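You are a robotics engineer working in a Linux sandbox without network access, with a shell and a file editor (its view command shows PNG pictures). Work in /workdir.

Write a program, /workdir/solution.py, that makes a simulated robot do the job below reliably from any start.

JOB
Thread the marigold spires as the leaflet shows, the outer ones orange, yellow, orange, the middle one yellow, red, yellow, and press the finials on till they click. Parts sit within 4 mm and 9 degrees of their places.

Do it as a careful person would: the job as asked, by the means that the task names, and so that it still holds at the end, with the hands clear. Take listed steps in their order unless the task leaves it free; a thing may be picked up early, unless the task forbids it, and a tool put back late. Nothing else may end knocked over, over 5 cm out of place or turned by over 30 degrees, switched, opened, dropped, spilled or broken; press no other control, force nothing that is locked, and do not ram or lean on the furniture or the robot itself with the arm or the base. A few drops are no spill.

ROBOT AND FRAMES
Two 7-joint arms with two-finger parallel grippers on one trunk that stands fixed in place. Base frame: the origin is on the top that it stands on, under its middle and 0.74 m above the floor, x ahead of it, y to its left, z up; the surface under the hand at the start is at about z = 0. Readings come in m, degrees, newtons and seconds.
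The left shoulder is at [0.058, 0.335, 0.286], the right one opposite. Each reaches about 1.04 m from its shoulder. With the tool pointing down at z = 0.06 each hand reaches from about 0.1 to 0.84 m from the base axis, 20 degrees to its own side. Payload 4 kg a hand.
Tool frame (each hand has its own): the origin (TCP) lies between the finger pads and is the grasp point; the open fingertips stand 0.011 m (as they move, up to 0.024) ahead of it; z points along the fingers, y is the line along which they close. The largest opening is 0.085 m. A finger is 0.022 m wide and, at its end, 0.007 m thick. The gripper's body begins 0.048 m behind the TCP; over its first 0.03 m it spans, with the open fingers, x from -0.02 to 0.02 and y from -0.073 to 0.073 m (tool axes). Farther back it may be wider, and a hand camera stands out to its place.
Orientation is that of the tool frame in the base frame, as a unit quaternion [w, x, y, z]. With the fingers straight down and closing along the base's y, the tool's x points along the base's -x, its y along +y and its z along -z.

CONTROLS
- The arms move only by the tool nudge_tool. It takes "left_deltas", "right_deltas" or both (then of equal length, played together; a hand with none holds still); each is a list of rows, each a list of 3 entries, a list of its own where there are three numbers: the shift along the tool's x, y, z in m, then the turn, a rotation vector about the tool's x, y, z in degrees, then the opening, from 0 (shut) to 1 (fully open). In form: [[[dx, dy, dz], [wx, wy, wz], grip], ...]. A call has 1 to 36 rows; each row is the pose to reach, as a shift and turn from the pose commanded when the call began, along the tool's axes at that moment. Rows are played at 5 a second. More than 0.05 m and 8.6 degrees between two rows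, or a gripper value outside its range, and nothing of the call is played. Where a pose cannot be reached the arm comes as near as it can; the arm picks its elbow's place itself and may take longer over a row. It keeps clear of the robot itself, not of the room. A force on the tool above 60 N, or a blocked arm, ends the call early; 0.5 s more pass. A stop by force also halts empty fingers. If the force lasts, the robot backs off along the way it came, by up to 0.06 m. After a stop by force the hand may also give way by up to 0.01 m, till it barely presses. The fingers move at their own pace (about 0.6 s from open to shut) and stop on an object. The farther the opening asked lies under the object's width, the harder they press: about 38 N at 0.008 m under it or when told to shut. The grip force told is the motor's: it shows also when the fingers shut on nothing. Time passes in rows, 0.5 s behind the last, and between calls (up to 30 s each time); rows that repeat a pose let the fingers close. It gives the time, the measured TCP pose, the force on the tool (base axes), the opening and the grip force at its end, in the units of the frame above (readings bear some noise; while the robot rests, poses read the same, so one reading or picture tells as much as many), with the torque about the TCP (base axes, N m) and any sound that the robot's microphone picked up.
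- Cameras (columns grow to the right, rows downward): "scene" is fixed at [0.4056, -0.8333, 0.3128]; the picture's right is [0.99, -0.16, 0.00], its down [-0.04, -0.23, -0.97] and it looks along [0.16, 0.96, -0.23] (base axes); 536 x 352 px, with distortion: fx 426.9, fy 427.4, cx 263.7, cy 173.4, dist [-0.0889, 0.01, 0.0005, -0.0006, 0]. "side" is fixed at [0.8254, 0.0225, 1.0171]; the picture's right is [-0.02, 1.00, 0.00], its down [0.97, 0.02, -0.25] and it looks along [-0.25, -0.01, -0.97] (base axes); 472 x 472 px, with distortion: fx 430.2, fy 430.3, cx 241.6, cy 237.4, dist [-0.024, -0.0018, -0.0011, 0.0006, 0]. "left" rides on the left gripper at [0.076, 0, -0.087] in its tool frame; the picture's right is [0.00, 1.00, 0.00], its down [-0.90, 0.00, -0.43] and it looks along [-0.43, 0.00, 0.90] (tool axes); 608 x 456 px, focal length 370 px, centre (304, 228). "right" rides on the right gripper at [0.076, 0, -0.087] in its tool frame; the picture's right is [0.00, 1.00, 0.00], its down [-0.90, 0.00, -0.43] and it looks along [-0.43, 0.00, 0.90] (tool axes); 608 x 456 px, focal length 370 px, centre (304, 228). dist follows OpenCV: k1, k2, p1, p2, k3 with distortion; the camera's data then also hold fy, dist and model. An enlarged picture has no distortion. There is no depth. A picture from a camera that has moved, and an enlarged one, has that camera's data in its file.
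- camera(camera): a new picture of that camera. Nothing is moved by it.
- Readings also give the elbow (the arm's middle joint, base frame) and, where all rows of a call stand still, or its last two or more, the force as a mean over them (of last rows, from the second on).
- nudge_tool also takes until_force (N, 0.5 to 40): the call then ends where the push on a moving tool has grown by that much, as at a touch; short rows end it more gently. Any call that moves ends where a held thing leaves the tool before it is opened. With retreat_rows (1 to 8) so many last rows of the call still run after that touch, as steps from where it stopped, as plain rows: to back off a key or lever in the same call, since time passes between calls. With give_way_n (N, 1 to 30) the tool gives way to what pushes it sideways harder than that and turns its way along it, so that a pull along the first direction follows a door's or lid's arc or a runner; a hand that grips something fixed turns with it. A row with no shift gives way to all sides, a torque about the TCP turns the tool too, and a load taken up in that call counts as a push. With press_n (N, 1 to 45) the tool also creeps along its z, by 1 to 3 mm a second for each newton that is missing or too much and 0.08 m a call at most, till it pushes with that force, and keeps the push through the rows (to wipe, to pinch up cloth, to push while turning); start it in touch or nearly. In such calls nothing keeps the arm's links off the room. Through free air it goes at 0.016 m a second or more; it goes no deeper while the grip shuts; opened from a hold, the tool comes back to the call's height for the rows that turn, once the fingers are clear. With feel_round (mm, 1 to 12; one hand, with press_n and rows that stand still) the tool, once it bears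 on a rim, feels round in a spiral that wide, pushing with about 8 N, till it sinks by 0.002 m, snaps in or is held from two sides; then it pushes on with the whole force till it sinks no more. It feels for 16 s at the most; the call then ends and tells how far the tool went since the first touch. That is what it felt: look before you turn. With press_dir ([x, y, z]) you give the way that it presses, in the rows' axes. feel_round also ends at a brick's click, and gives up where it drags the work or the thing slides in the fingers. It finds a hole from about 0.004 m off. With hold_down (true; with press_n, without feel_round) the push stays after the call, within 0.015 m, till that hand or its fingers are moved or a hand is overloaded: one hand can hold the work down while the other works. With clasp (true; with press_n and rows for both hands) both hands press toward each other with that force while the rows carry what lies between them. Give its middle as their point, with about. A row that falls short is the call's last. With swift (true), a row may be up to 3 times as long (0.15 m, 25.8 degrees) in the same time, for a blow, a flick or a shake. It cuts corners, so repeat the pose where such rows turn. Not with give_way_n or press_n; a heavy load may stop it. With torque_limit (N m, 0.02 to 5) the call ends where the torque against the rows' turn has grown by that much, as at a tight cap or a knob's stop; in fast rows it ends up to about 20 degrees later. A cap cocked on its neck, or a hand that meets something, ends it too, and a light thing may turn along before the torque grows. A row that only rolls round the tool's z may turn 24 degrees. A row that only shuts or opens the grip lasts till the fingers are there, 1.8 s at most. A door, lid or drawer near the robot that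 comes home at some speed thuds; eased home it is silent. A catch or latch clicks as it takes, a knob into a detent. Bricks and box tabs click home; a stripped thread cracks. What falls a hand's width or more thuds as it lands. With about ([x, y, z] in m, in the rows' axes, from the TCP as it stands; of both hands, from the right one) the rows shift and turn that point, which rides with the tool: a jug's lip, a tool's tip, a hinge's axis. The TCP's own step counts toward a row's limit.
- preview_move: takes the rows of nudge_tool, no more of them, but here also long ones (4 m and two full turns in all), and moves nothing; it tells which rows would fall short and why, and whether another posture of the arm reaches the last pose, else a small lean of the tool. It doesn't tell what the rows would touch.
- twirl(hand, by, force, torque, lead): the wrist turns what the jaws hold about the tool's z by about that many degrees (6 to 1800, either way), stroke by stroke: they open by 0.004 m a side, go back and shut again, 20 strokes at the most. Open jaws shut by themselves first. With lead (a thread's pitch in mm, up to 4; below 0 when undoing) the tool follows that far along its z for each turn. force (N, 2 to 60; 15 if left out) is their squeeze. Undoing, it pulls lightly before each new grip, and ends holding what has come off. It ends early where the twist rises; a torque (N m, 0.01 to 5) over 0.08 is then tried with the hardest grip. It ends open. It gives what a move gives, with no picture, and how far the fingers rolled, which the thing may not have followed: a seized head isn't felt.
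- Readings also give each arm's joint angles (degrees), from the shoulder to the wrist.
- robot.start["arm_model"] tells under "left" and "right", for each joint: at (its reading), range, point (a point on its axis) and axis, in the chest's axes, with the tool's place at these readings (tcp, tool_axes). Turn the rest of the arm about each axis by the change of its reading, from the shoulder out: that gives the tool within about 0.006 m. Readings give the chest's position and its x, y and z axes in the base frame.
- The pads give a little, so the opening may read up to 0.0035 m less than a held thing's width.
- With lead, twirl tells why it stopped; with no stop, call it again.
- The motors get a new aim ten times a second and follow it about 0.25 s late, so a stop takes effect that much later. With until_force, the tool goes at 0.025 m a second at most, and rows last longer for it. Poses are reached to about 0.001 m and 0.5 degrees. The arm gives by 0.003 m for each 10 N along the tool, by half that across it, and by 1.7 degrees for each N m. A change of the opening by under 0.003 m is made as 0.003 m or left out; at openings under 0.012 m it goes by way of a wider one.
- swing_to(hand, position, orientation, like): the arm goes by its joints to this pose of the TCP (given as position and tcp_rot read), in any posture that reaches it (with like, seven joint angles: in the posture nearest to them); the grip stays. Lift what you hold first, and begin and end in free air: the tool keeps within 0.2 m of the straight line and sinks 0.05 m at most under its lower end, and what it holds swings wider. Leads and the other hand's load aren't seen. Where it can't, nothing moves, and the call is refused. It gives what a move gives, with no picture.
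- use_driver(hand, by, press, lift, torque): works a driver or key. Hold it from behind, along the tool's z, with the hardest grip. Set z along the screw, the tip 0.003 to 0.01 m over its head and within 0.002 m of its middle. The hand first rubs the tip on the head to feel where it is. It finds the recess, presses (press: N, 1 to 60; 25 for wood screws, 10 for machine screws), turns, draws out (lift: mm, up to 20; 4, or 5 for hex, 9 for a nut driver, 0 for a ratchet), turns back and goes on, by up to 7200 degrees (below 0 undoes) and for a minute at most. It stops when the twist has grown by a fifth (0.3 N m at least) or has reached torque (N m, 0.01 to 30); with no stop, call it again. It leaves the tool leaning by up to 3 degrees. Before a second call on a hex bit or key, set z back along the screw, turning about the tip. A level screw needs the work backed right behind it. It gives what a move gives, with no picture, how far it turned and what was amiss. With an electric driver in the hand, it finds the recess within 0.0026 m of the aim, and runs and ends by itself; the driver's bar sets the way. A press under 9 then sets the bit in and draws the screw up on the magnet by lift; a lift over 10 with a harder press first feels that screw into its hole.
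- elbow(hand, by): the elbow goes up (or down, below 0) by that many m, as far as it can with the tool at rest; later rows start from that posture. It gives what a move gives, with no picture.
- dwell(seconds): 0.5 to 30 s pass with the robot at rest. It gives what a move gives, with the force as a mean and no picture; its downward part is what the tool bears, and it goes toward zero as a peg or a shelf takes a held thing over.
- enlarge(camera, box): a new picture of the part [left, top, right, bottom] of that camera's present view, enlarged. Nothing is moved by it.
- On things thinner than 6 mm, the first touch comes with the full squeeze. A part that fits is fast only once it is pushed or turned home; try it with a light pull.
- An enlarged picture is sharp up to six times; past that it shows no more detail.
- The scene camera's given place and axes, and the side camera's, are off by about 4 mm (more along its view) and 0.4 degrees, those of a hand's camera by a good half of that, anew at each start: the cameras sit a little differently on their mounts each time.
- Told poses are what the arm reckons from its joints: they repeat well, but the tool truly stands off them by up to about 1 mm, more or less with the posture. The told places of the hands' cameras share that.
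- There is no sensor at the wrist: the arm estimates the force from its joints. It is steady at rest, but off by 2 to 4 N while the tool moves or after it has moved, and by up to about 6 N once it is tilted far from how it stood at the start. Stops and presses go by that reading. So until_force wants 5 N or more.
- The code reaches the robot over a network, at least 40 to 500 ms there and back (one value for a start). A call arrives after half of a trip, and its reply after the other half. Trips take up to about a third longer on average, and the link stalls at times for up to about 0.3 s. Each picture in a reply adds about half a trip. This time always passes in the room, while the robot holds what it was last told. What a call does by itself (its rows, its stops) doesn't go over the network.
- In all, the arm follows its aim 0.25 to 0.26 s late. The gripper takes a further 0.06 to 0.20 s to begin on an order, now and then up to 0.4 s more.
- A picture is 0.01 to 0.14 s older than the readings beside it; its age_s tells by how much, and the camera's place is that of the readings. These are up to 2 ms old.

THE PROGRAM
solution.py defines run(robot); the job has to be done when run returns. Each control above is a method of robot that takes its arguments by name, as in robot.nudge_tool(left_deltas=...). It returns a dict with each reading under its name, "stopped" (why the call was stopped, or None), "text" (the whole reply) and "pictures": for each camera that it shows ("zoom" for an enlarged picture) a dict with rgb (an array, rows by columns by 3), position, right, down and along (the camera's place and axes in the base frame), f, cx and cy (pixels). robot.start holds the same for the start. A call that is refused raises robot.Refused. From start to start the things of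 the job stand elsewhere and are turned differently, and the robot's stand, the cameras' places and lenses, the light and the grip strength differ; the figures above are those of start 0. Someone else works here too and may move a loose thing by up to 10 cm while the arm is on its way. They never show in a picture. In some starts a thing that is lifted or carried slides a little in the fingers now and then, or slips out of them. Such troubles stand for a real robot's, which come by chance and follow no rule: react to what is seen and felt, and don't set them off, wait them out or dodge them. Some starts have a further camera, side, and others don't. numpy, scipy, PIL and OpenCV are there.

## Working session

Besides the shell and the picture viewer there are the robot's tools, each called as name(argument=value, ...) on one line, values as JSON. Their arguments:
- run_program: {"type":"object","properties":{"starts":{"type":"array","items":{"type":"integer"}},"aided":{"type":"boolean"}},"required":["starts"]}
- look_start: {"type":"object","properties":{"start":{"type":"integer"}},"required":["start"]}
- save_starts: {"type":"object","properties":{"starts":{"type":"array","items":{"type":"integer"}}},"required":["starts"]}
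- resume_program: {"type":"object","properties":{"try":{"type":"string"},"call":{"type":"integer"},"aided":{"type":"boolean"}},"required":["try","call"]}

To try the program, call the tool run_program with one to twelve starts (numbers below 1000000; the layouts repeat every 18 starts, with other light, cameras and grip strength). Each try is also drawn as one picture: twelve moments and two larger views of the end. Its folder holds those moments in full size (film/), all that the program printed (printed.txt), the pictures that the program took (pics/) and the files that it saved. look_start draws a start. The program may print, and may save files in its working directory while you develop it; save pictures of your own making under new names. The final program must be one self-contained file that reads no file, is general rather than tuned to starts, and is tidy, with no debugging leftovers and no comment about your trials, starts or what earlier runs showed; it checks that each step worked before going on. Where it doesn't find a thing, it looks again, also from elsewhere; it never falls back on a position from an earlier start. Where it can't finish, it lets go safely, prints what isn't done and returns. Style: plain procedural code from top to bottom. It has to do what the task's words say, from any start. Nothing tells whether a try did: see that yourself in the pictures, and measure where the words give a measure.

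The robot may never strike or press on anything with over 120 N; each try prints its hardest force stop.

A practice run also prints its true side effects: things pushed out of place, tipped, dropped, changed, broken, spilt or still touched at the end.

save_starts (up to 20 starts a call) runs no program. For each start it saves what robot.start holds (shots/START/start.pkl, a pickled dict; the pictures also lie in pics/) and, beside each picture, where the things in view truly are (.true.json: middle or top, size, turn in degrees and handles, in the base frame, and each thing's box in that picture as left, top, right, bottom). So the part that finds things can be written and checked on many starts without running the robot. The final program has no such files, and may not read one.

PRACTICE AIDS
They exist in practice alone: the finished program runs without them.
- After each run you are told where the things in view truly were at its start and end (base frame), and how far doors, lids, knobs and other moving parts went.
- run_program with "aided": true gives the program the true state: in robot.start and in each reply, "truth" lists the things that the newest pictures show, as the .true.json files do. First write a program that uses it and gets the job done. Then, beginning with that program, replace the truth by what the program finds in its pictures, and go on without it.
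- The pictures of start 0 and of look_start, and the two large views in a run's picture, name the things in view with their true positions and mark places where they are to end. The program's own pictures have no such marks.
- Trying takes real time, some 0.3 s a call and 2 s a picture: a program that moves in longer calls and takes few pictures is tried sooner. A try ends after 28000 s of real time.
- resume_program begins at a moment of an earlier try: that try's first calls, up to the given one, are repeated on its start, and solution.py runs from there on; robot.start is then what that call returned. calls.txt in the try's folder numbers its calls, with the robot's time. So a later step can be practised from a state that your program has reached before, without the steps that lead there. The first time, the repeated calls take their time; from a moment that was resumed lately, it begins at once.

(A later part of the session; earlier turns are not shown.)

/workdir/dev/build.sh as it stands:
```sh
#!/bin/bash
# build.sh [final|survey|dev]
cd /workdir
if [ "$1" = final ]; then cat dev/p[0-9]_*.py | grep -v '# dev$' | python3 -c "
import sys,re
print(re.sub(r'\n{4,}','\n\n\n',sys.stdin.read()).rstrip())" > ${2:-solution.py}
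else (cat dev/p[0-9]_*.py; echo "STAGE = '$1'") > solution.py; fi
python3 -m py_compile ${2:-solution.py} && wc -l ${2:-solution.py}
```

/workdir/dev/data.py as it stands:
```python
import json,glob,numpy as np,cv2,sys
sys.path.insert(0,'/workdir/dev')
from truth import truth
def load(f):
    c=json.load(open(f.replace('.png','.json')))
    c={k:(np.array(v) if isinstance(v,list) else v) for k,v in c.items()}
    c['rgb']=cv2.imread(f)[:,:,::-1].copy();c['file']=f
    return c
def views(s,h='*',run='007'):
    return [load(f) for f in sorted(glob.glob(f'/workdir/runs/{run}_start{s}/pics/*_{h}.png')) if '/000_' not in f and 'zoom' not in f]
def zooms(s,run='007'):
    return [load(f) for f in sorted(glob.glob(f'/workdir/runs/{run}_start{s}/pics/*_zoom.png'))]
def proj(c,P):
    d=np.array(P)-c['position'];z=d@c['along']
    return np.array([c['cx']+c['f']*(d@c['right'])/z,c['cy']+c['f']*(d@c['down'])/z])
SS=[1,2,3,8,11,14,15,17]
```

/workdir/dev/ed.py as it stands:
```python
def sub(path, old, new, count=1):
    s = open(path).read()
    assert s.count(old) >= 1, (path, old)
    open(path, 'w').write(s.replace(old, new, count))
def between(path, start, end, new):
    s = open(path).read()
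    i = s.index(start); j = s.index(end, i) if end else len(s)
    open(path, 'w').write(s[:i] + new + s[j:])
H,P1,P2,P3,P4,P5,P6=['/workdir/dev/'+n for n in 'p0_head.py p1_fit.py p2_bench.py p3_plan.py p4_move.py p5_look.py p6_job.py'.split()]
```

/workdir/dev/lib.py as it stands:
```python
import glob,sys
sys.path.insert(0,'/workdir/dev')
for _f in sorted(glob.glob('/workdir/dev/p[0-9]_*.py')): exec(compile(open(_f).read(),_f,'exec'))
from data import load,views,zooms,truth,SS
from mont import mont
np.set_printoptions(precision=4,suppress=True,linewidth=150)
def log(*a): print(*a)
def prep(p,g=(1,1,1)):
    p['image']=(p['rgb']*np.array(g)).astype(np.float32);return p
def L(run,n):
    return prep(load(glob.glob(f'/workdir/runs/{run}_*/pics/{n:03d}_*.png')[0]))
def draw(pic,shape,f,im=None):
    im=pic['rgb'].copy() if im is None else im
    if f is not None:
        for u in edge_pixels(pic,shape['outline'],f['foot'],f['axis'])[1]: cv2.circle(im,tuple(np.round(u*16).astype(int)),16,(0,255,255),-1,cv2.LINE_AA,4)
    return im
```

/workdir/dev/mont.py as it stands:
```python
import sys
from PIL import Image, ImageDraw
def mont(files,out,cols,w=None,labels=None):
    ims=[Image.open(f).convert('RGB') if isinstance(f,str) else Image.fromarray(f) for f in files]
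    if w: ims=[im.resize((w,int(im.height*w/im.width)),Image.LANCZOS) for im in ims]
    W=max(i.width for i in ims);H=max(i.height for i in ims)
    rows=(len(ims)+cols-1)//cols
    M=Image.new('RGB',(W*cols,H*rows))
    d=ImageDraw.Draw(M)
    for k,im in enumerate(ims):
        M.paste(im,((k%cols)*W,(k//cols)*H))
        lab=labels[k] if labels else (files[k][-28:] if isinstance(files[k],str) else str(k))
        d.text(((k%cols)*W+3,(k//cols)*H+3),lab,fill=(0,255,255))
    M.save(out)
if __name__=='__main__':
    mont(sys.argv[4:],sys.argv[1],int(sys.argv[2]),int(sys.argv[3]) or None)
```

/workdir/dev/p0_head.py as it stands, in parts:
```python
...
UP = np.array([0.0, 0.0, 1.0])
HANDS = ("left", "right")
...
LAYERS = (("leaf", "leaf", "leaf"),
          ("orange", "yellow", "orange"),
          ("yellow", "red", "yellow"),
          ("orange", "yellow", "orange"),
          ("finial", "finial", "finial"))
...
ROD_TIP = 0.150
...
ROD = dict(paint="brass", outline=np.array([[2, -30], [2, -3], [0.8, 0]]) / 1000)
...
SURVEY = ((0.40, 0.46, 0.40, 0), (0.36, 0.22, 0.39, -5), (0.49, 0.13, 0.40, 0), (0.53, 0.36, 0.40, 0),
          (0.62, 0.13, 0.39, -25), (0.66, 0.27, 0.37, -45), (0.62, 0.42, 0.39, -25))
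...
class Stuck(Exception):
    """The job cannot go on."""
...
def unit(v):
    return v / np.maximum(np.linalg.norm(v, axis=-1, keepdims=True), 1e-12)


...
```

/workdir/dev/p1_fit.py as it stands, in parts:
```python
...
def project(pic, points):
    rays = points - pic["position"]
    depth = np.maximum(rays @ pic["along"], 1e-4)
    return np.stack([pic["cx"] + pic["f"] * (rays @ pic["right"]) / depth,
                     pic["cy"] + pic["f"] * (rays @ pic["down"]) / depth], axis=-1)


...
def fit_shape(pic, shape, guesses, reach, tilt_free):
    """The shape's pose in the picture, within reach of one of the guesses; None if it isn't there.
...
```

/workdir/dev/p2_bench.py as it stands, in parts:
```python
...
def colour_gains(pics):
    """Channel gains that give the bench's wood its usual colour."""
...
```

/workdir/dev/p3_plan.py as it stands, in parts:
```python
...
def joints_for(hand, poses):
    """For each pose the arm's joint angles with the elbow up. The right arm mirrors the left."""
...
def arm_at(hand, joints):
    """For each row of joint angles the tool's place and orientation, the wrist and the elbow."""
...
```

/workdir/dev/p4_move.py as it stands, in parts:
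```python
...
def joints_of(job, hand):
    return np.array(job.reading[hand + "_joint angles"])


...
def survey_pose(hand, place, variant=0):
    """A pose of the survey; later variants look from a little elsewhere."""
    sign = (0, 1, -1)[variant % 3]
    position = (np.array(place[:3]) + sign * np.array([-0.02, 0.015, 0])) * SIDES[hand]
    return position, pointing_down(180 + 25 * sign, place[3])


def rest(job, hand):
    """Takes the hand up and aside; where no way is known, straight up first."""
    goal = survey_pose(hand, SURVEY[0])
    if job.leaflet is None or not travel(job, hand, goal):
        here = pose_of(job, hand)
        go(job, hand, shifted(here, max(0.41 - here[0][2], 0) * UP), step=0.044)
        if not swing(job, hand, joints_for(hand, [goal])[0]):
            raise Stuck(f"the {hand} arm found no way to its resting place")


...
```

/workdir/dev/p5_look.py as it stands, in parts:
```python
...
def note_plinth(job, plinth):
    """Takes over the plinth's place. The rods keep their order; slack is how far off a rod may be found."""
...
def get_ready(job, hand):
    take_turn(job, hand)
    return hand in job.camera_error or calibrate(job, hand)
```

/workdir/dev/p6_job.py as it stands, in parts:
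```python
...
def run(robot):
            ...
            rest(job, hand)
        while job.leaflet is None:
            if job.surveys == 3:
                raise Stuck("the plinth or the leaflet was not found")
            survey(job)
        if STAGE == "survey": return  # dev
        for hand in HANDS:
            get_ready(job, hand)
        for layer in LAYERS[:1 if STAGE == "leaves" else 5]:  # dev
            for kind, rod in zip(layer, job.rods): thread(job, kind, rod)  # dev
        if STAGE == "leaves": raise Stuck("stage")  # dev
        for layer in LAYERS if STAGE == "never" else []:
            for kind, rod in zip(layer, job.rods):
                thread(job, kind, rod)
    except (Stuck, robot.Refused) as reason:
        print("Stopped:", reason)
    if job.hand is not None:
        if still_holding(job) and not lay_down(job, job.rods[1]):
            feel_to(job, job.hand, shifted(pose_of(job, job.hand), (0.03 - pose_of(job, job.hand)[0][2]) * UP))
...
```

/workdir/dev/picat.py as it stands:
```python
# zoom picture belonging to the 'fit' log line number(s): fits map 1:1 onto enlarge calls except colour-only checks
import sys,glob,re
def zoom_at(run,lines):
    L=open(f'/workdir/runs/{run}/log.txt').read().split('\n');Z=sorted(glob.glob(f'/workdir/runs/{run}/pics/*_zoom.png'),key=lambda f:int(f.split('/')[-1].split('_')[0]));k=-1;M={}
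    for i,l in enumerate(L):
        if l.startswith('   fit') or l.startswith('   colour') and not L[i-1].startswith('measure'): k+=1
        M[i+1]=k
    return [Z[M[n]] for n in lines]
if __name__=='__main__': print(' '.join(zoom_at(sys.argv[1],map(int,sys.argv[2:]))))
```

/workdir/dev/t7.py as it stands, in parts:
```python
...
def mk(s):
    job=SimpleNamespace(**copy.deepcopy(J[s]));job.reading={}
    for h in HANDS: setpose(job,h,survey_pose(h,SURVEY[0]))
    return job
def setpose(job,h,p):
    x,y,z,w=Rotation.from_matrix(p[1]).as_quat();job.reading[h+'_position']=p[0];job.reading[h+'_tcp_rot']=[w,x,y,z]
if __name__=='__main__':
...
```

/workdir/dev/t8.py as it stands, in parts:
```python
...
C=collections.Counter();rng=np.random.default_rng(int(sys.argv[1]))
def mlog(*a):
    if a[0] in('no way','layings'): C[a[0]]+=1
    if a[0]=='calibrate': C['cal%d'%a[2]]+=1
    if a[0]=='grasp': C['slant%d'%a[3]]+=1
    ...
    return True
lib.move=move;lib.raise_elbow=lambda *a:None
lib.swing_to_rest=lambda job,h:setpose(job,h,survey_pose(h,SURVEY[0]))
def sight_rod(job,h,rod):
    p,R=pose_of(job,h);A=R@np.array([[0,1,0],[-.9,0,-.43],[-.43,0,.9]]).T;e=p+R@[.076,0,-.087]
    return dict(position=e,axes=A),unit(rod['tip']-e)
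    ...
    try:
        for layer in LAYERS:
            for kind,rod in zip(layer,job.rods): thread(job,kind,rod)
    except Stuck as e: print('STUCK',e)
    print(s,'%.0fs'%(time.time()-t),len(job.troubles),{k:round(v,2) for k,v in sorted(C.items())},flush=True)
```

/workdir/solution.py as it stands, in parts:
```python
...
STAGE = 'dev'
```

```bash
cd /workdir; python3 - <<'EOF'
import sys; sys.path.insert(0,'dev')
from ed import *
between(P6, '        for layer in LAYERS[:1 if', '            for kind, rod in zip(layer, job.rods):\n                thread', '''        for layer in LAYERS:
            if STAGE == "leaves" and layer[0] != "leaf": raise Stuck("stage")  # dev
''')
sub(P4, '''        if not swing(job, hand, joints_for(hand, [goal])[0]):
            raise Stuck(f"the {hand} arm found no way to its resting place")
''', '''        swing(job, hand, joints_for(hand, [goal])[0])
''')
sub('dev/t7.py', "job.reading[h+'_tcp_rot']=[w,x,y,z]", "job.reading[h+'_tcp_rot']=[w,x,y,z];job.reading[h+'_joint angles']=joints_for(h,[p])[0];job.reading['stopped']=None")
sub('dev/t7.py', "job.reading={}", "job.reading={};note_plinth(job,job.plinth)")
sub('dev/t8.py', "lib.move=move;lib.raise_elbow=lambda *a:None\nlib.swing_to_rest=lambda job,h:setpose(job,h,survey_pose(h,SURVEY[0]))", """lib.move=move
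def swing(job,h,q):
    C['swing']+=1+int(np.abs(q-joints_of(job,h))[:6].max()/60);a=arm_at(h,q[None]);setpose(job,h,(a[0][0],a[1][0]));return True
lib.swing=swing""")
sub('dev/t8.py', "in('no way','layings')", "in('no way','layings','swing risk')")
sub('dev/t8.py', "    try:\n", "    try:\n        for h in HANDS: get_ready(job,h)\n")
EOF
cd dev; python3 - <<'EOF'
from lib import *
rng=np.random.default_rng(0)
for h in HANDS:
    q=rng.uniform([-90,0,0,20,-100,5,-160],[90,80,0,140,100,110,160],(200,7));a=arm_at(h,q);print(np.abs(joints_for(h,list(zip(a[0],a[1])))-q).max(0))
print(joints_for('left',[survey_pose('left',SURVEY[0])]),joints_for('right',[survey_pose('right',SURVEY[0])]))
print(arm_at('right',np.array([[-9.8, 19.7, -45.3, 93.2, 14.4, 73.3, 141.9]])))
EOF
python3 t8.py 0
```

```text
[0. 0. 0. 0. 0. 0. 0.]
[0. 0. 0. 0. 0. 0. 0.]
[[-20.1858   6.5358   0.      82.4738   0.      90.9905  20.1858]] [[-20.1858   6.5358   0.      82.4738   0.      90.9905  20.1858]]
(array([[ 0.436 , -0.1736,  0.2817]]), array([[[-1.    ,  0.0014, -0.0026],
        [ 0.0014,  1.    ,  0.    ],
        [ 0.0026,  0.    , -1.    ]]]), array([[ 0.4368, -0.1736,  0.5912]]), array([[ 0.1998, -0.3591,  0.6822]]))
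0 11s 0 {'cal10': 2, 'guard_m': 2.0, 'rows': 886, 'slant-12': 1, 'slant0': 8, 'slant12': 2, 'slant24': 1, 'slant60': 2, 'slant84': 1, 'swing': 58}
1 11s 0 {'cal10': 2, 'guard_m': 2.15, 'rows': 890, 'slant0': 12, 'slant60': 1, 'slant72': 1, 'slant84': 1, 'swing': 58}
2 11s 0 {'cal10': 2, 'guard_m': 1.86, 'rows': 886, 'slant0': 10, 'slant12': 2, 'slant48': 1, 'slant60': 1, 'slant72': 1, 'swing': 58}
3 10s 0 {'cal10': 2, 'guard_m': 2.04, 'rows': 887, 'slant0': 9, 'slant12': 2, 'slant24': 1, 'slant48': 1, 'slant60': 2, 'swing': 58}
4 11s 0 {'cal10': 2, 'guard_m': 2.08, 'rows': 889, 'slant-24': 1, 'slant0': 7, 'slant12': 4, 'slant48': 1, 'slant60': 2, 'swing': 63}
5 11s 0 {'cal10': 2, 'guard_m': 1.65, 'rows': 890, 'slant0': 8, 'slant12': 3, 'slant24': 1, 'slant48': 2, 'slant60': 1, 'swing': 63}
6 11s 0 {'cal10': 2, 'guard_m': 2.22, 'rows': 910, 'slant0': 8, 'slant12': 3, 'slant24': 1, 'slant60': 1, 'slant72': 1, 'slant84': 1, 'swing': 55}
7 11s 0 {'cal10': 2, 'guard_m': 1.86, 'rows': 888, 'slant0': 7, 'slant12': 4, 'slant24': 1, 'slant48': 2, 'slant60': 1, 'swing': 62}
8 16s 0 {'cal10': 2, 'guard_m': 2.41, 'layings': 1, 'rows': 946, 'slant-84': 1, 'slant0': 12, 'slant48': 2, 'slant60': 1, 'swing': 54}
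9 11s 0 {'cal10': 2, 'guard_m': 1.8, 'rows': 888, 'slant0': 7, 'slant12': 4, 'slant24': 1, 'slant48': 1, 'slant60': 1, 'slant84': 1, 'swing': 62}
10 11s 0 {'cal10': 2, 'guard_m': 2.57, 'rows': 903, 'slant0': 8, 'slant12': 3, 'slant24': 1, 'slant48': 1, 'slant60': 2, 'swing': 58}
11 21s 0 {'cal10': 2, 'guard_m': 2.46, 'layings': 1, 'rows': 950, 'slant-108': 1, 'slant0': 9, 'slant12': 2, 'slant24': 1, 'slant48': 2, 'slant60': 1, 'swing': 60}
12 11s 0 {'cal10': 2, 'guard_m': 1.81, 'rows': 883, 'slant-12': 3, 'slant0': 5, 'slant12': 3, 'slant24': 1, 'slant48': 2, 'slant72': 1, 'swing': 57}
13 12s 0 {'cal10': 2, 'guard_m': 2.06, 'rows': 893, 'slant-12': 1, 'slant0': 7, 'slant12': 3, 'slant24': 1, 'slant48': 1, 'slant60': 1, 'slant72': 1, 'swing': 63}
14 17s 0 {'cal10': 2, 'guard_m': 1.74, 'layings': 1, 'rows': 974, 'slant-12': 3, 'slant-24': 1, 'slant-48': 1, 'slant0': 5, 'slant12': 3, 'slant36': 1, 'slant48': 2, 'swing': 69}
15 11s 0 {'cal10': 2, 'guard_m': 2.31, 'rows': 891, 'slant0': 12, 'slant48': 1, 'slant60': 2, 'swing': 55}
16 11s 0 {'cal10': 2, 'guard_m': 1.73, 'rows': 877, 'slant0': 9, 'slant12': 2, 'slant24': 1, 'slant48': 2, 'slant60': 1, 'swing': 61}
17 11s 0 {'cal10': 2, 'guard_m': 2.03, 'rows': 884, 'slant0': 8, 'slant12': 3, 'slant24': 1, 'slant48': 2, 'slant84': 1, 'swing': 61}
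```

```bash
cd /workdir/dev; cat > t9.py <<'EOF'
from lib import *
import lib,re
from picat import zoom_at
ims=[]
for run,s,h,off,lines,tip in (('014',14,'right',[0,0,0],(232,236,240,244),[.5433,.1493,.15]),('014',24,'left',[0.8899,-1.8401,1.9595],(279,283,285,287),[.4987,.0718,.15])):
    G=colour_gains(views(s,h,run)[:7])
    for n,f in zip(lines,zoom_at(f'{run}_start{s}',lines)):
        p=prep(load(f),G);A=np.column_stack([p['right'],p['down'],p['along']]);p['position']=p['position']+A@np.array(off)/1e3
        fit=fit_shape(p,ROD,[(np.array(tip),UP)],.015,.5)
        im=draw(p,ROD,fit);c=project(p,fit['foot']).astype(int)
        ims.append(cv2.resize(im[c[1]-70:c[1]+70,c[0]-70:c[0]+70],(300,300)))
cv2.imwrite('m1.png',np.vstack([np.hstack(ims[:4]),np.hstack(ims[4:])])[:,:,::-1])
EOF
python3 t9.py; cd ..; dev/build.sh leaves
```

```text
   fit [0.545  0.1503 0.1467] [ 0.0022 -0.0015  1.    ] agree 0.86 painted 1.00
   fit [0.5457 0.148  0.148 ] [ 0.0006 -0.0023  1.    ] agree 0.87 painted 1.00
   fit [0.5393 0.1508 0.1481] [ 0.0006 -0.0029  1.    ] agree 0.71 painted 1.00
   fit [0.5408 0.1483 0.1466] [ 0.0033 -0.0002  1.    ] agree 0.93 painted 1.00
   fit [0.499  0.0691 0.1494] [-0.0035 -0.0025  1.    ] agree 0.96 painted 1.00
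   fit [0.4991 0.0709 0.1453] [-0.003   0.0002  1.    ] agree 0.85 painted 1.00
   fit [0.4962 0.0672 0.1456] [ 0.0046 -0.0024  1.    ] agree 0.97 painted 1.00
   fit [0.4997 0.0693 0.1355] [ 0.008  -0.0076  0.9999] agree 0.86 painted 1.00
1376 solution.py
```

View /workdir/dev/m1.png

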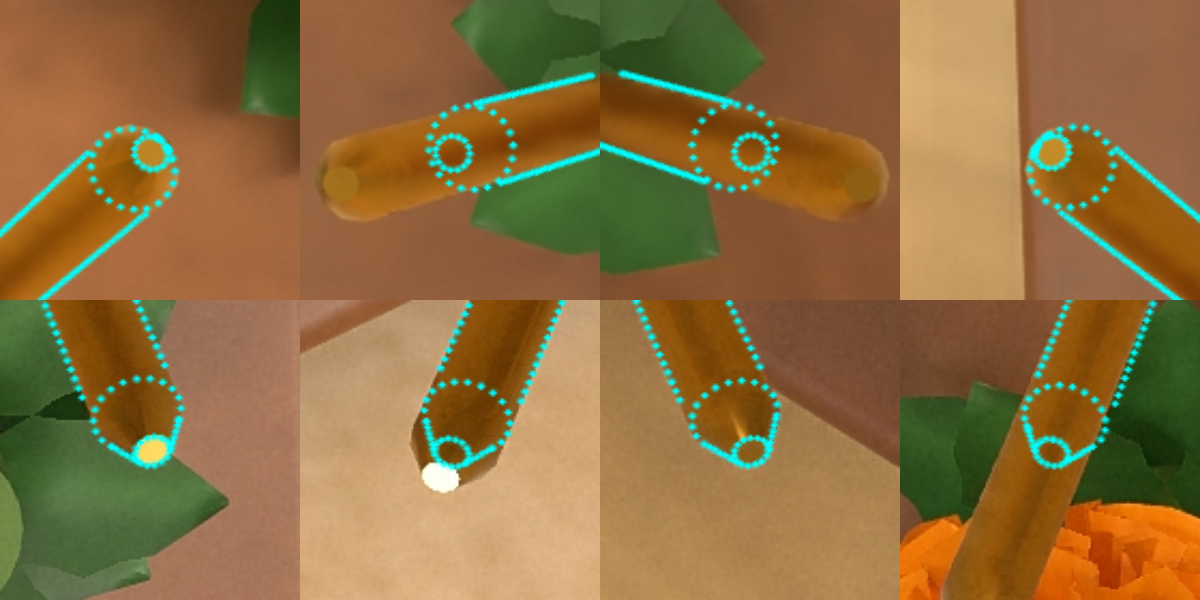

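run_program(starts=[14], aided=true)

```text
start 14: the program ran to its end; ended at 251 s after 188 calls; force stops 0; side effects: none; picture: runs/015_start14/film.png
truly, at the start (base frame, m): teak plinth middle [0.544, 0.149, 0.075], turned 112.0 degrees; leaf ring middle [0.95, 0.149, 0.016], turned -12.0 degrees; leaf ring middle [0.898, 0.248, 0.016], turned 137.0 degrees; leaf ring middle [0.735, 0.233, 0.016], turned 59.0 degrees; orange silk marigold middle [0.354, 0.283, 0.024], turned -97.0 degrees; yellow silk marigold middle [0.195, 0.302, 0.024], turned -57.0 degrees; orange silk marigold middle [0.274, 0.293, 0.024], turned -17.0 degrees; yellow silk marigold middle [0.185, 0.223, 0.024], turned 23.0 degrees; red silk marigold middle [0.155, 0.147, 0.024], turned -2.0 degrees; yellow silk marigold middle [0.334, 0.124, 0.024], turned 103.0 degrees; orange silk marigold middle [0.344, 0.204, 0.024], turned 143.0 degrees; yellow silk marigold middle [0.255, 0.134, 0.024], turned -177.0 degrees; orange silk marigold middle [0.265, 0.213, 0.024], turned -137.0 degrees; brass finial middle [0.945, 0.348, 0.019], turned 39.0 degrees; brass finial middle [0.826, 0.39, 0.01], turned -68.0 degrees; brass finial middle [0.767, 0.405, 0.01], turned -69.0 degrees
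truly, at the end (base frame, m): teak plinth middle [0.544, 0.149, 0.075], turned 112.0 degrees; leaf ring middle [0.513, 0.228, 0.036], turned 84.0 degrees; leaf ring middle [0.544, 0.15, 0.036], turned 117.0 degrees; leaf ring middle [0.575, 0.071, 0.036], turned 54.0 degrees; orange silk marigold middle [0.354, 0.283, 0.024], turned -97.0 degrees; yellow silk marigold middle [0.195, 0.302, 0.024], turned -57.0 degrees; orange silk marigold middle [0.274, 0.293, 0.024], turned -17.0 degrees; yellow silk marigold middle [0.185, 0.223, 0.024], turned 23.0 degrees; red silk marigold middle [0.155, 0.147, 0.024], turned -2.0 degrees; yellow silk marigold middle [0.334, 0.124, 0.024], turned 103.0 degrees; orange silk marigold middle [0.344, 0.204, 0.024], turned 143.0 degrees; yellow silk marigold middle [0.255, 0.134, 0.024], turned -177.0 degrees; orange silk marigold middle [0.265, 0.213, 0.024], turned -137.0 degrees; brass finial middle [0.947, 0.346, 0.018], turned -28.0 degrees; brass finial middle [0.826, 0.39, 0.01], turned -68.0 degrees; brass finial middle [0.767, 0.405, 0.01], turned -69.0 degrees
Stopped: stage
Not done on rod 1: orange, yellow, orange, finial
Not done on rod 2: yellow, red, yellow, finial
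Not done on rod 3: orange, yellow, orange, finial
end t=251 surveys 1 troubles 0
```

```bash
cd /workdir; grep -E "^(swing|REFUSED|no way|preview|calibrate|===|rod|grasp)" runs/015_start14/log.txt | cut -c1-190; grep -o "eo=[0-9.]*" runs/015_start14/log.txt | sort | uniq -c | tr '\n' ' '; sed -n 1,8p runs/015_start14/calls.txt | cut -c1-400
```

```text
swing left [0.4, 0.46, 0.4] err [-0.0, 0.1, -0.3] dq [-37, 1, -38, -1, 3, -2, 180] off [1, 0, 2, 0, 0, 0, 1] dt=9.8  t=11
swing right [0.4632, -0.2393, 0.4083] err [-0.5, -0.1, -0.1] dq [-33, -7, 1, 11, 0, -3, -56] off [-1, 0, 0, 0, 0, 0, 1] dt=3.6  t=16
swing right [0.4, -0.46, 0.4] err [-0.2, 0.1, 0.1] dq [-32, -7, 1, 10, 0, -3, -57] off [1, 0, 2, 0, 0, 0, 2] dt=3.6  t=20
swing left [0.5378, 0.3331, 0.3289] err [0.4, -0.0, 0.1] dq [33, 15, 9, -8, 4, -8, 38] off [-1, 0, 0, 0, 0, 0, 1] dt=9.8  t=43
swing left [0.5846, 0.1072, 0.2337] err [-0.2, -0.2, -0.7] dq [33, 15, 9, -7, 4, -8, 37] off [-1, 0, 0, 0, 0, 0, 1] dt=2.6  t=46
swing left [0.4875, 0.1296, 0.2337] err [0.3, 0.0, 0.5] dq [2, -7, 0, 13, -3, 2, -47] off [1, 0, 2, 1, -1, 0, 2] dt=3.3  t=50
swing left [0.5791, 0.2051, 0.2337] err [-0.1, 0.1, -0.0] dq [-17, 12, -2, -21, -6, 13, -43] off [0, 0, 2, 0, -1, 0, 1] dt=3.1  t=54
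swing left [0.5938, 0.1172, 0.2337] err [-0.5, -0.3, -0.6] dq [3, 3, -2, -5, -9, -2, -63] off [0, 0, 1, 1, -1, 0, 1] dt=4.0  t=59
swing left [0.486, 0.1745, 0.2337] err [-0.2, 0.4, -0.0] dq [-4, -22, -1, 38, -2, -23, -38] off [1, 0, 2, 0, -1, 0, 2] dt=2.9  t=63
calibrate left 10 [0.5436, 0.1495] shift [-0.6621, -4.5892] [2.6641, -0.6934, -2.0205] miss 0.1909
swing left [0.4, 0.46, 0.4] err [0.1, 0.3, 0.1] dq [-35, -16, -2, -11, 12, 28, 112] off [1, 0, 2, 0, 0, 0, 1] dt=6.6  t=70
swing right [0.6015, -0.2151, 0.3406] err [0.1, -0.0, -0.4] dq [47, 22, 9, -19, 7, -9, -39] off [-1, 0, -1, 0, 0, 0, 0] dt=2.9  t=75
swing right [0.5145, 0.2094, 0.2299] err [-0.1, 0.5, 0.3] dq [48, 22, 10, -19, 7, -8, -40] off [-1, -1, -1, 2, 1, -1, 0] dt=3.0  t=78
swing right [0.5264, 0.0901, 0.2337] err [0.7, -0.2, -0.2] dq [-18, 1, 2, -6, -28, 19, -7] off [-1, -1, 0, 1, 0, -1, 1] dt=2.3  t=81
swing right [0.4806, 0.1713, 0.2299] err [-0.0, -0.2, 0.0] dq [14, -15, 0, 32, 12, -41, 60] off [-1, 0, -1, 1, 1, 0, 0] dt=4.0  t=86
swing right [0.6036, 0.1204, 0.2299] err [0.6, -0.2, -0.3] dq [-18, 16, 1, -31, -21, 25, 68] off [-1, 0, -2, 1, 2, 0, 0] dt=4.4  t=92
swing right [0.5009, 0.1048, 0.2337] err [-0.2, -0.0, 0.2] dq [18, -6, 2, 9, 26, 6, 38] off [-2, -1, -3, 2, 2, -1, -1] dt=2.9  t=96
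calibrate right 10 [0.5453, 0.1493] shift [1.6932, -0.2051] [2.5022, -1.2972, 2.8753] miss 0.1465
===  leaf rod [0.5771, 0.0704, 0.15] from [0.735, 0.235, 0.008]
swing right [0.5505, -0.2349, 0.3498] err [-0.4, -0.5, -0.3] dq [-34, -19, 2, 17, -6, 3, -39] off [-1, 0, 0, 1, 0, 0, 1] dt=2.8  t=100
swing right [0.4, -0.46, 0.4] err [-0.3, 0.3, 0.3] dq [-33, -19, 2, 16, -6, 3, -40] off [3, 0, 4, 0, 0, 0, 1] dt=2.7  t=103
swing left [0.735, 0.235, 0.136] err [0.5, -0.4, -1.0] dq [28, 55, -2, -47, 0, -8, -30] off [0, 0, 0, 0, 0, 0, 0] dt=3.4  t=107
grasp left slant 0 direct True cost 0.0023 z [0.0, 0.0, -1.0] x [1.0, -0.0, 0.0]
swing left [0.5666, 0.0213, 0.26] err [-0.4, -0.0, 0.4] dq [24, -19, 0, 24, 1, -5, -12] off [-1, -1, 0, 1, 0, 0, 0] dt=1.8  t=120
rod [0.5754, 0.0706, 0.15] moved [-1.7455, 0.1195, 0.0] miss [0.3906, 0.1379]
===  leaf rod [0.5453, 0.1493, 0.15] from [0.895, 0.25, 0.008]
swing left [0.8255, 0.2901, 0.13] err [-0.1, -0.1, -0.6] dq [-31, 13, 1, 15, -53, -53, 92] off [-2, 0, -2, 0, 2, -1, -1] dt=5.4  t=142
swing left [0.8735, 0.2506, 0.13] err [-0.3, -0.0, -0.0] dq [13, 13, 2, -39, 49, 28, -74] off [-1, 0, 1, 0, -2, 0, 1] dt=4.6  t=149
grasp left slant -24 direct True cost 6.6921 z [0.4033, -0.0531, -0.9135] x [0.9057, -0.1192, 0.4067]
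swing left [0.7055, 0.1582, 0.2261] err [-0.0, -0.0, 0.1] dq [8, -25, 0, 34, -4, -8, 9] off [-1, 0, -1, 0, 0, 0, 1] dt=2.2  t=160
swing left [0.4944, 0.1244, 0.26] err [-0.1, -0.3, -0.2] dq [10, -25, 1, 33, -4, -8, 8] off [-2, 0, -1, 0, 0, 0, 1] dt=2.2  t=162
rod [0.5433, 0.1485, 0.15] moved [-2.006, -0.7442, 0.0] miss [0.7961, 1.0214]
===  leaf rod [0.5135, 0.2281, 0.15] from [0.9475, 0.1525, 0.008]
swing left [0.878, 0.1926, 0.13] err [0.0, -0.3, -0.2] dq [-11, 40, 2, -49, -25, -2, 25] off [-1, 0, -1, 0, 1, 0, 0] dt=2.9  t=182
grasp left slant -48 direct False cost 23.7695 z [0.6436, -0.3716, -0.6691] x [0.5795, -0.3346, 0.7431]
swing left [0.8062, 0.2006, 0.1188] err [0.0, -0.2, 0.2] dq [8, -7, 0, 11, 43, 17, -74] off [0, 0, 1, 0, -1, 0, 1] dt=4.5  t=198
swing left [0.7488, 0.311, 0.22] err [-0.2, -0.2, -0.3] dq [8, -7, -1, 11, 44, 17, -75] off [0, 0, 1, 1, -1, -1, 0] dt=4.8  t=203
===  leaf rod [0.5135, 0.2281, 0.15] from [0.7537, 0.3187, 0.008]
swing left [0.7537, 0.3187, 0.136] err [-0.4, -0.4, -0.8] dq [-24, 12, -2, -37, -52, 20, 48] off [-1, 0, -1, 0, 1, 0, 0] dt=3.4  t=216
grasp left slant 0 direct True cost 0.0823 z [0.0, 0.0, -1.0] x [0.5, 0.866, 0.0]
swing left [0.5568, 0.203, 0.26] err [-0.3, -0.8, 0.0] dq [14, -34, 0, 45, 0, -10, -14] off [-1, 0, -1, 0, 1, 0, 0] dt=2.8  t=229
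rod [0.5119, 0.2284, 0.15] moved [-1.5554, 0.3107, 0.0] miss [0.2161, 0.1077]
swing left [0.4, 0.46, 0.4] err [-0.3, 0.4, -0.3] dq [-33, -20, 0, -10, 0, 30, 92] off [1, 0, 2, 0, 0, 0, 1] dt=5.6  t=250
     33 eo=0.00      34 eo=0.01      11 eo=0.02       5 eo=0.03       6 eo=0.04 1 1.2 s nudge_tool
2 11.0 s swing_to
3 12.3 s nudge_tool
4 15.9 s swing_to
5 19.5 s swing_to
6 21.4 s nudge_tool
7 21.5 s camera
8 21.6 s camera
```

```bash
cd /workdir/dev; cat > t11.py <<'EOF'
from lib import *
import lib,re
lib.log=lambda *a:None
from picat import zoom_at
def solve(S):
    rows=[]
    for pic,d in S:
        lv=unit(np.cross(d,UP));A=np.column_stack([pic['right'],pic['down'],pic['along']])
        rows+=[[*n[:2],*(-n@A),n@(pic['position']-ROD_TIP*UP)] for n in(lv,np.cross(d,lv))]
    sy=np.vstack([rows,.05*np.eye(6)[2:5]]);a=np.linalg.lstsq(sy[:,:5],sy[:,5],rcond=None)[0]
    return '%5.2f %s'%(np.abs(np.array(rows)@[*a,-1]).max()*1e3,(a[2:]*1e3).round(1))
for d in sorted(glob.glob('/workdir/runs/01[2345]_*')):
    run,s=d.split('/')[-1].split('_start');Lg=open(d+'/log.txt').read().split('\n');k=0
    for i,l in enumerate(Lg):
        if l.startswith('calibrate') and not Lg[i-1].startswith('calibrate'):
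            k+=1
            if k>3: break
            h=l.split()[1];n=int(l.split()[2])//2;tip=np.array([*eval(re.findall(r'\[.*?\]',l)[0]),.15])+[.003,-.002,0]
            lines=[j+1 for j in range(i) if Lg[j].startswith('   fit')][-n:]
            G=colour_gains(views(s,h,run)[:7]);P=[prep(load(f),G) for f in zoom_at(f'{run}_start{s}',lines)];out=[]
            for bare in (.03,.012,.007):
                F=[fit_shape(p,dict(ROD,outline=np.maximum(ROD['outline'],[0,-bare])),[(tip,UP)],.015,.5) for p in P]
                out.append('%d %s'%(sum(f is not None for f in F),solve([(p,unit(f['foot']-p['position'])) for p,f in zip(P,F) if f])))
            print(run,'%2s'%s,'%5s'%h,' | '.join('%-28s'%o for o in out),flush=True)
EOF
python3 t11.py
```

```text
012  0 right 4  0.06 [-1.4 -1.1  0. ]     | 4  0.06 [-1.4 -1.1  0. ]     | 4  0.06 [-1.4 -1.1 -0. ]    
012  0  left 4  0.38 [ 0.3 -1.3  4.3]     | 4  0.32 [ 0.5 -1.1  3.9]     | 4  0.37 [ 0.3 -1.2  4.2]    
013  1 right 4  0.27 [ 0.3  0.3 -3.3]     | 4  0.27 [ 0.3  0.3 -3.3]     | 4  0.27 [ 0.4  0.3 -3.3]    
013  1  left 4  0.38 [ 1.5 -0.6 -1.7]     | 4  0.39 [ 1.5 -0.6 -1.6]     | 4  0.39 [ 1.5 -0.6 -1.6]    
013 14  left 4  0.28 [ 2.7 -0.6 -1.4]     | 4  0.40 [ 2.4 -0.3 -1.8]     | 4  0.30 [ 2.7 -0.5 -1.4]    
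013 17 right 4  0.08 [ 0.7  0.5 -3.4]     | 4  0.07 [ 0.7  0.5 -3.4]     | 4  0.08 [ 0.7  0.5 -3.4]    
013 17  left 4  0.30 [ 2.7 -1.7 -1. ]     | 4  0.33 [ 2.8 -1.7 -1.1]     | 4  0.41 [ 2.8 -1.4 -1.5]    
013  2 right 4  0.08 [-1.5  0.3  2.1]     | 4  0.08 [-1.5  0.3  2.1]     | 4  0.08 [-1.5  0.3  2.1]    
013  2  left 4  0.25 [-0.9  0.5 -3.5]     | 4  0.24 [-0.8  0.5 -3.5]     | 4  0.24 [-0.8  0.5 -3.5]    
013  3 right 3  0.18 [0.7 0.7 2.3]        | 3  0.17 [0.7 0.7 2.3]        | 3  0.18 [0.7 0.7 2.3]       
013  3  left 4  0.40 [ 1.1 -1.4  5.7]     | 4  0.46 [ 1.1 -1.1  5.3]     | 4  0.46 [ 1.1 -1.1  5.3]    
013  4 right 3  0.09 [-0.2  0.3  0.7]     | 3  0.09 [-0.2  0.3  0.7]     | 3  0.09 [-0.2  0.3  0.7]    
013  4  left 4  0.07 [1.3 2.  0. ]        | 4  0.56 [ 1.6  2.3 -0.5]     | 4  0.51 [ 1.6  2.3 -0.4]    
014  1 right 4  0.54 [ 0.3  0.2 -3.3]     | 4  0.57 [ 0.3  0.2 -3.3]     | 4  0.56 [ 0.3  0.2 -3.3]    
014  1  left 4  0.10 [ 1.5 -0.4 -1.1]     | 4  0.10 [ 1.4 -0.4 -1.2]     | 4  0.11 [ 1.5 -0.4 -1.1]    
014  1 right 2  0.00 [ 0.2 -2.7  0.2]     | 3  0.02 [ 0.7 -0.4 -1.2]     | 4  0.33 [-0.1  1.8 -5.8]    
014 14  left 4  0.08 [ 2.8 -0.7 -1.9]     | 4  0.11 [ 2.8 -0.6 -1.9]     | 4  0.07 [ 2.8 -0.6 -1.9]    
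014 14 right 4  1.93 [ 1.7  0.7 -3.9]     | 4  2.27 [  2.6   4.3 -16.5]  | 4  2.19 [  2.6   4.2 -16. ] 
014 23 right 4  0.11 [ 1.2 -2.6 -0.9]     | 4  0.12 [ 1.1 -2.6 -0.9]     | 4  0.12 [ 1.1 -2.5 -0.9]    
014 23  left 4  0.08 [ 0.4 -0.7  7.3]     | 4  0.10 [ 0.4 -0.7  7.3]     | 4  0.09 [ 0.4 -0.7  7.3]    
014 24 right 4  0.05 [-0.1  0.3 -2.8]     | 4  0.05 [-0.1  0.3 -2.8]     | 4  0.05 [-0.1  0.3 -2.8]    
014 24  left 4  0.08 [ 0.9 -1.8  2. ]     | 4  0.07 [ 0.9 -1.8  1.9]     | 4  0.70 [ 0.9 -1.5  1.5]    
014 24  left 4  2.96 [-0.8  0.  -0.2]     | 4  3.90 [-1.3  0.6 -0.8]     | 4  4.07 [-1.4  0.7 -0.8]    
014 25 right 4  0.14 [ 0.9 -0.6 -6.1]     | 4  0.14 [ 0.9 -0.6 -6.1]     | 4  0.15 [ 0.9 -0.6 -6.1]    
014 25  left 4  0.26 [-0.6 -1.5 -2. ]     | 4  0.24 [-0.6 -1.5 -2. ]     | 4  0.55 [-0.6 -1.2 -2.4]    
014 26 right 4  0.07 [-2.1 -0.8 -1.7]     | 4  0.34 [-1.9 -0.6 -2. ]     | 4  0.07 [-2.1 -0.7 -1.7]    
014 26 right 4  0.07 [-1.9 -0.6 -1.4]     | 4  0.05 [-1.9 -0.6 -1.4]     | 4  0.05 [-1.9 -0.6 -1.5]    
014 26  left 4  0.29 [0.8 0.2 0.2]        | 4  0.30 [0.7 0.2 0.2]        | 4  0.28 [0.8 0.2 0.2]       
015 14  left 5  0.19 [ 2.7 -0.7 -2. ]     | 5  0.18 [ 2.7 -0.7 -2. ]     | 5  0.17 [ 2.7 -0.7 -2. ]    
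015 14 right 5  0.39 [ 2.9 -1.3  1.3]     | 5  0.84 [ 2.7 -1.2  2.1]     | 5  0.84 [ 2.7 -1.2  2.1]    
```

```bash
cd /workdir; ls; cat dev/build.sh; wc -l dev/p*.py; dev/build.sh dev; wc -l solution.py
```

```text
__pycache__
dev
pics
runs
shots
solution.py
start0
#!/bin/bash
# build.sh [final|survey|dev]
cd /workdir
if [ "$1" = final ]; then cat dev/p[0-9]_*.py | grep -v '# dev$' | python3 -c "
import sys,re
print(re.sub(r'\n{4,}','\n\n\n',sys.stdin.read()).rstrip())" > ${2:-solution.py}
else (cat dev/p[0-9]_*.py; echo "STAGE = '$1'") > solution.py; fi
python3 -m py_compile ${2:-solution.py} && wc -l ${2:-solution.py}
  145 dev/p0_head.py
  205 dev/p1_fit.py
  142 dev/p2_bench.py
  282 dev/p3_plan.py
  177 dev/p4_move.py
  175 dev/p5_look.py
  249 dev/p6_job.py
    9 dev/picat.py
  106 dev/probe5.py
   41 dev/probelib.py
 1531 total
1376 solution.py
1376 solution.py
```

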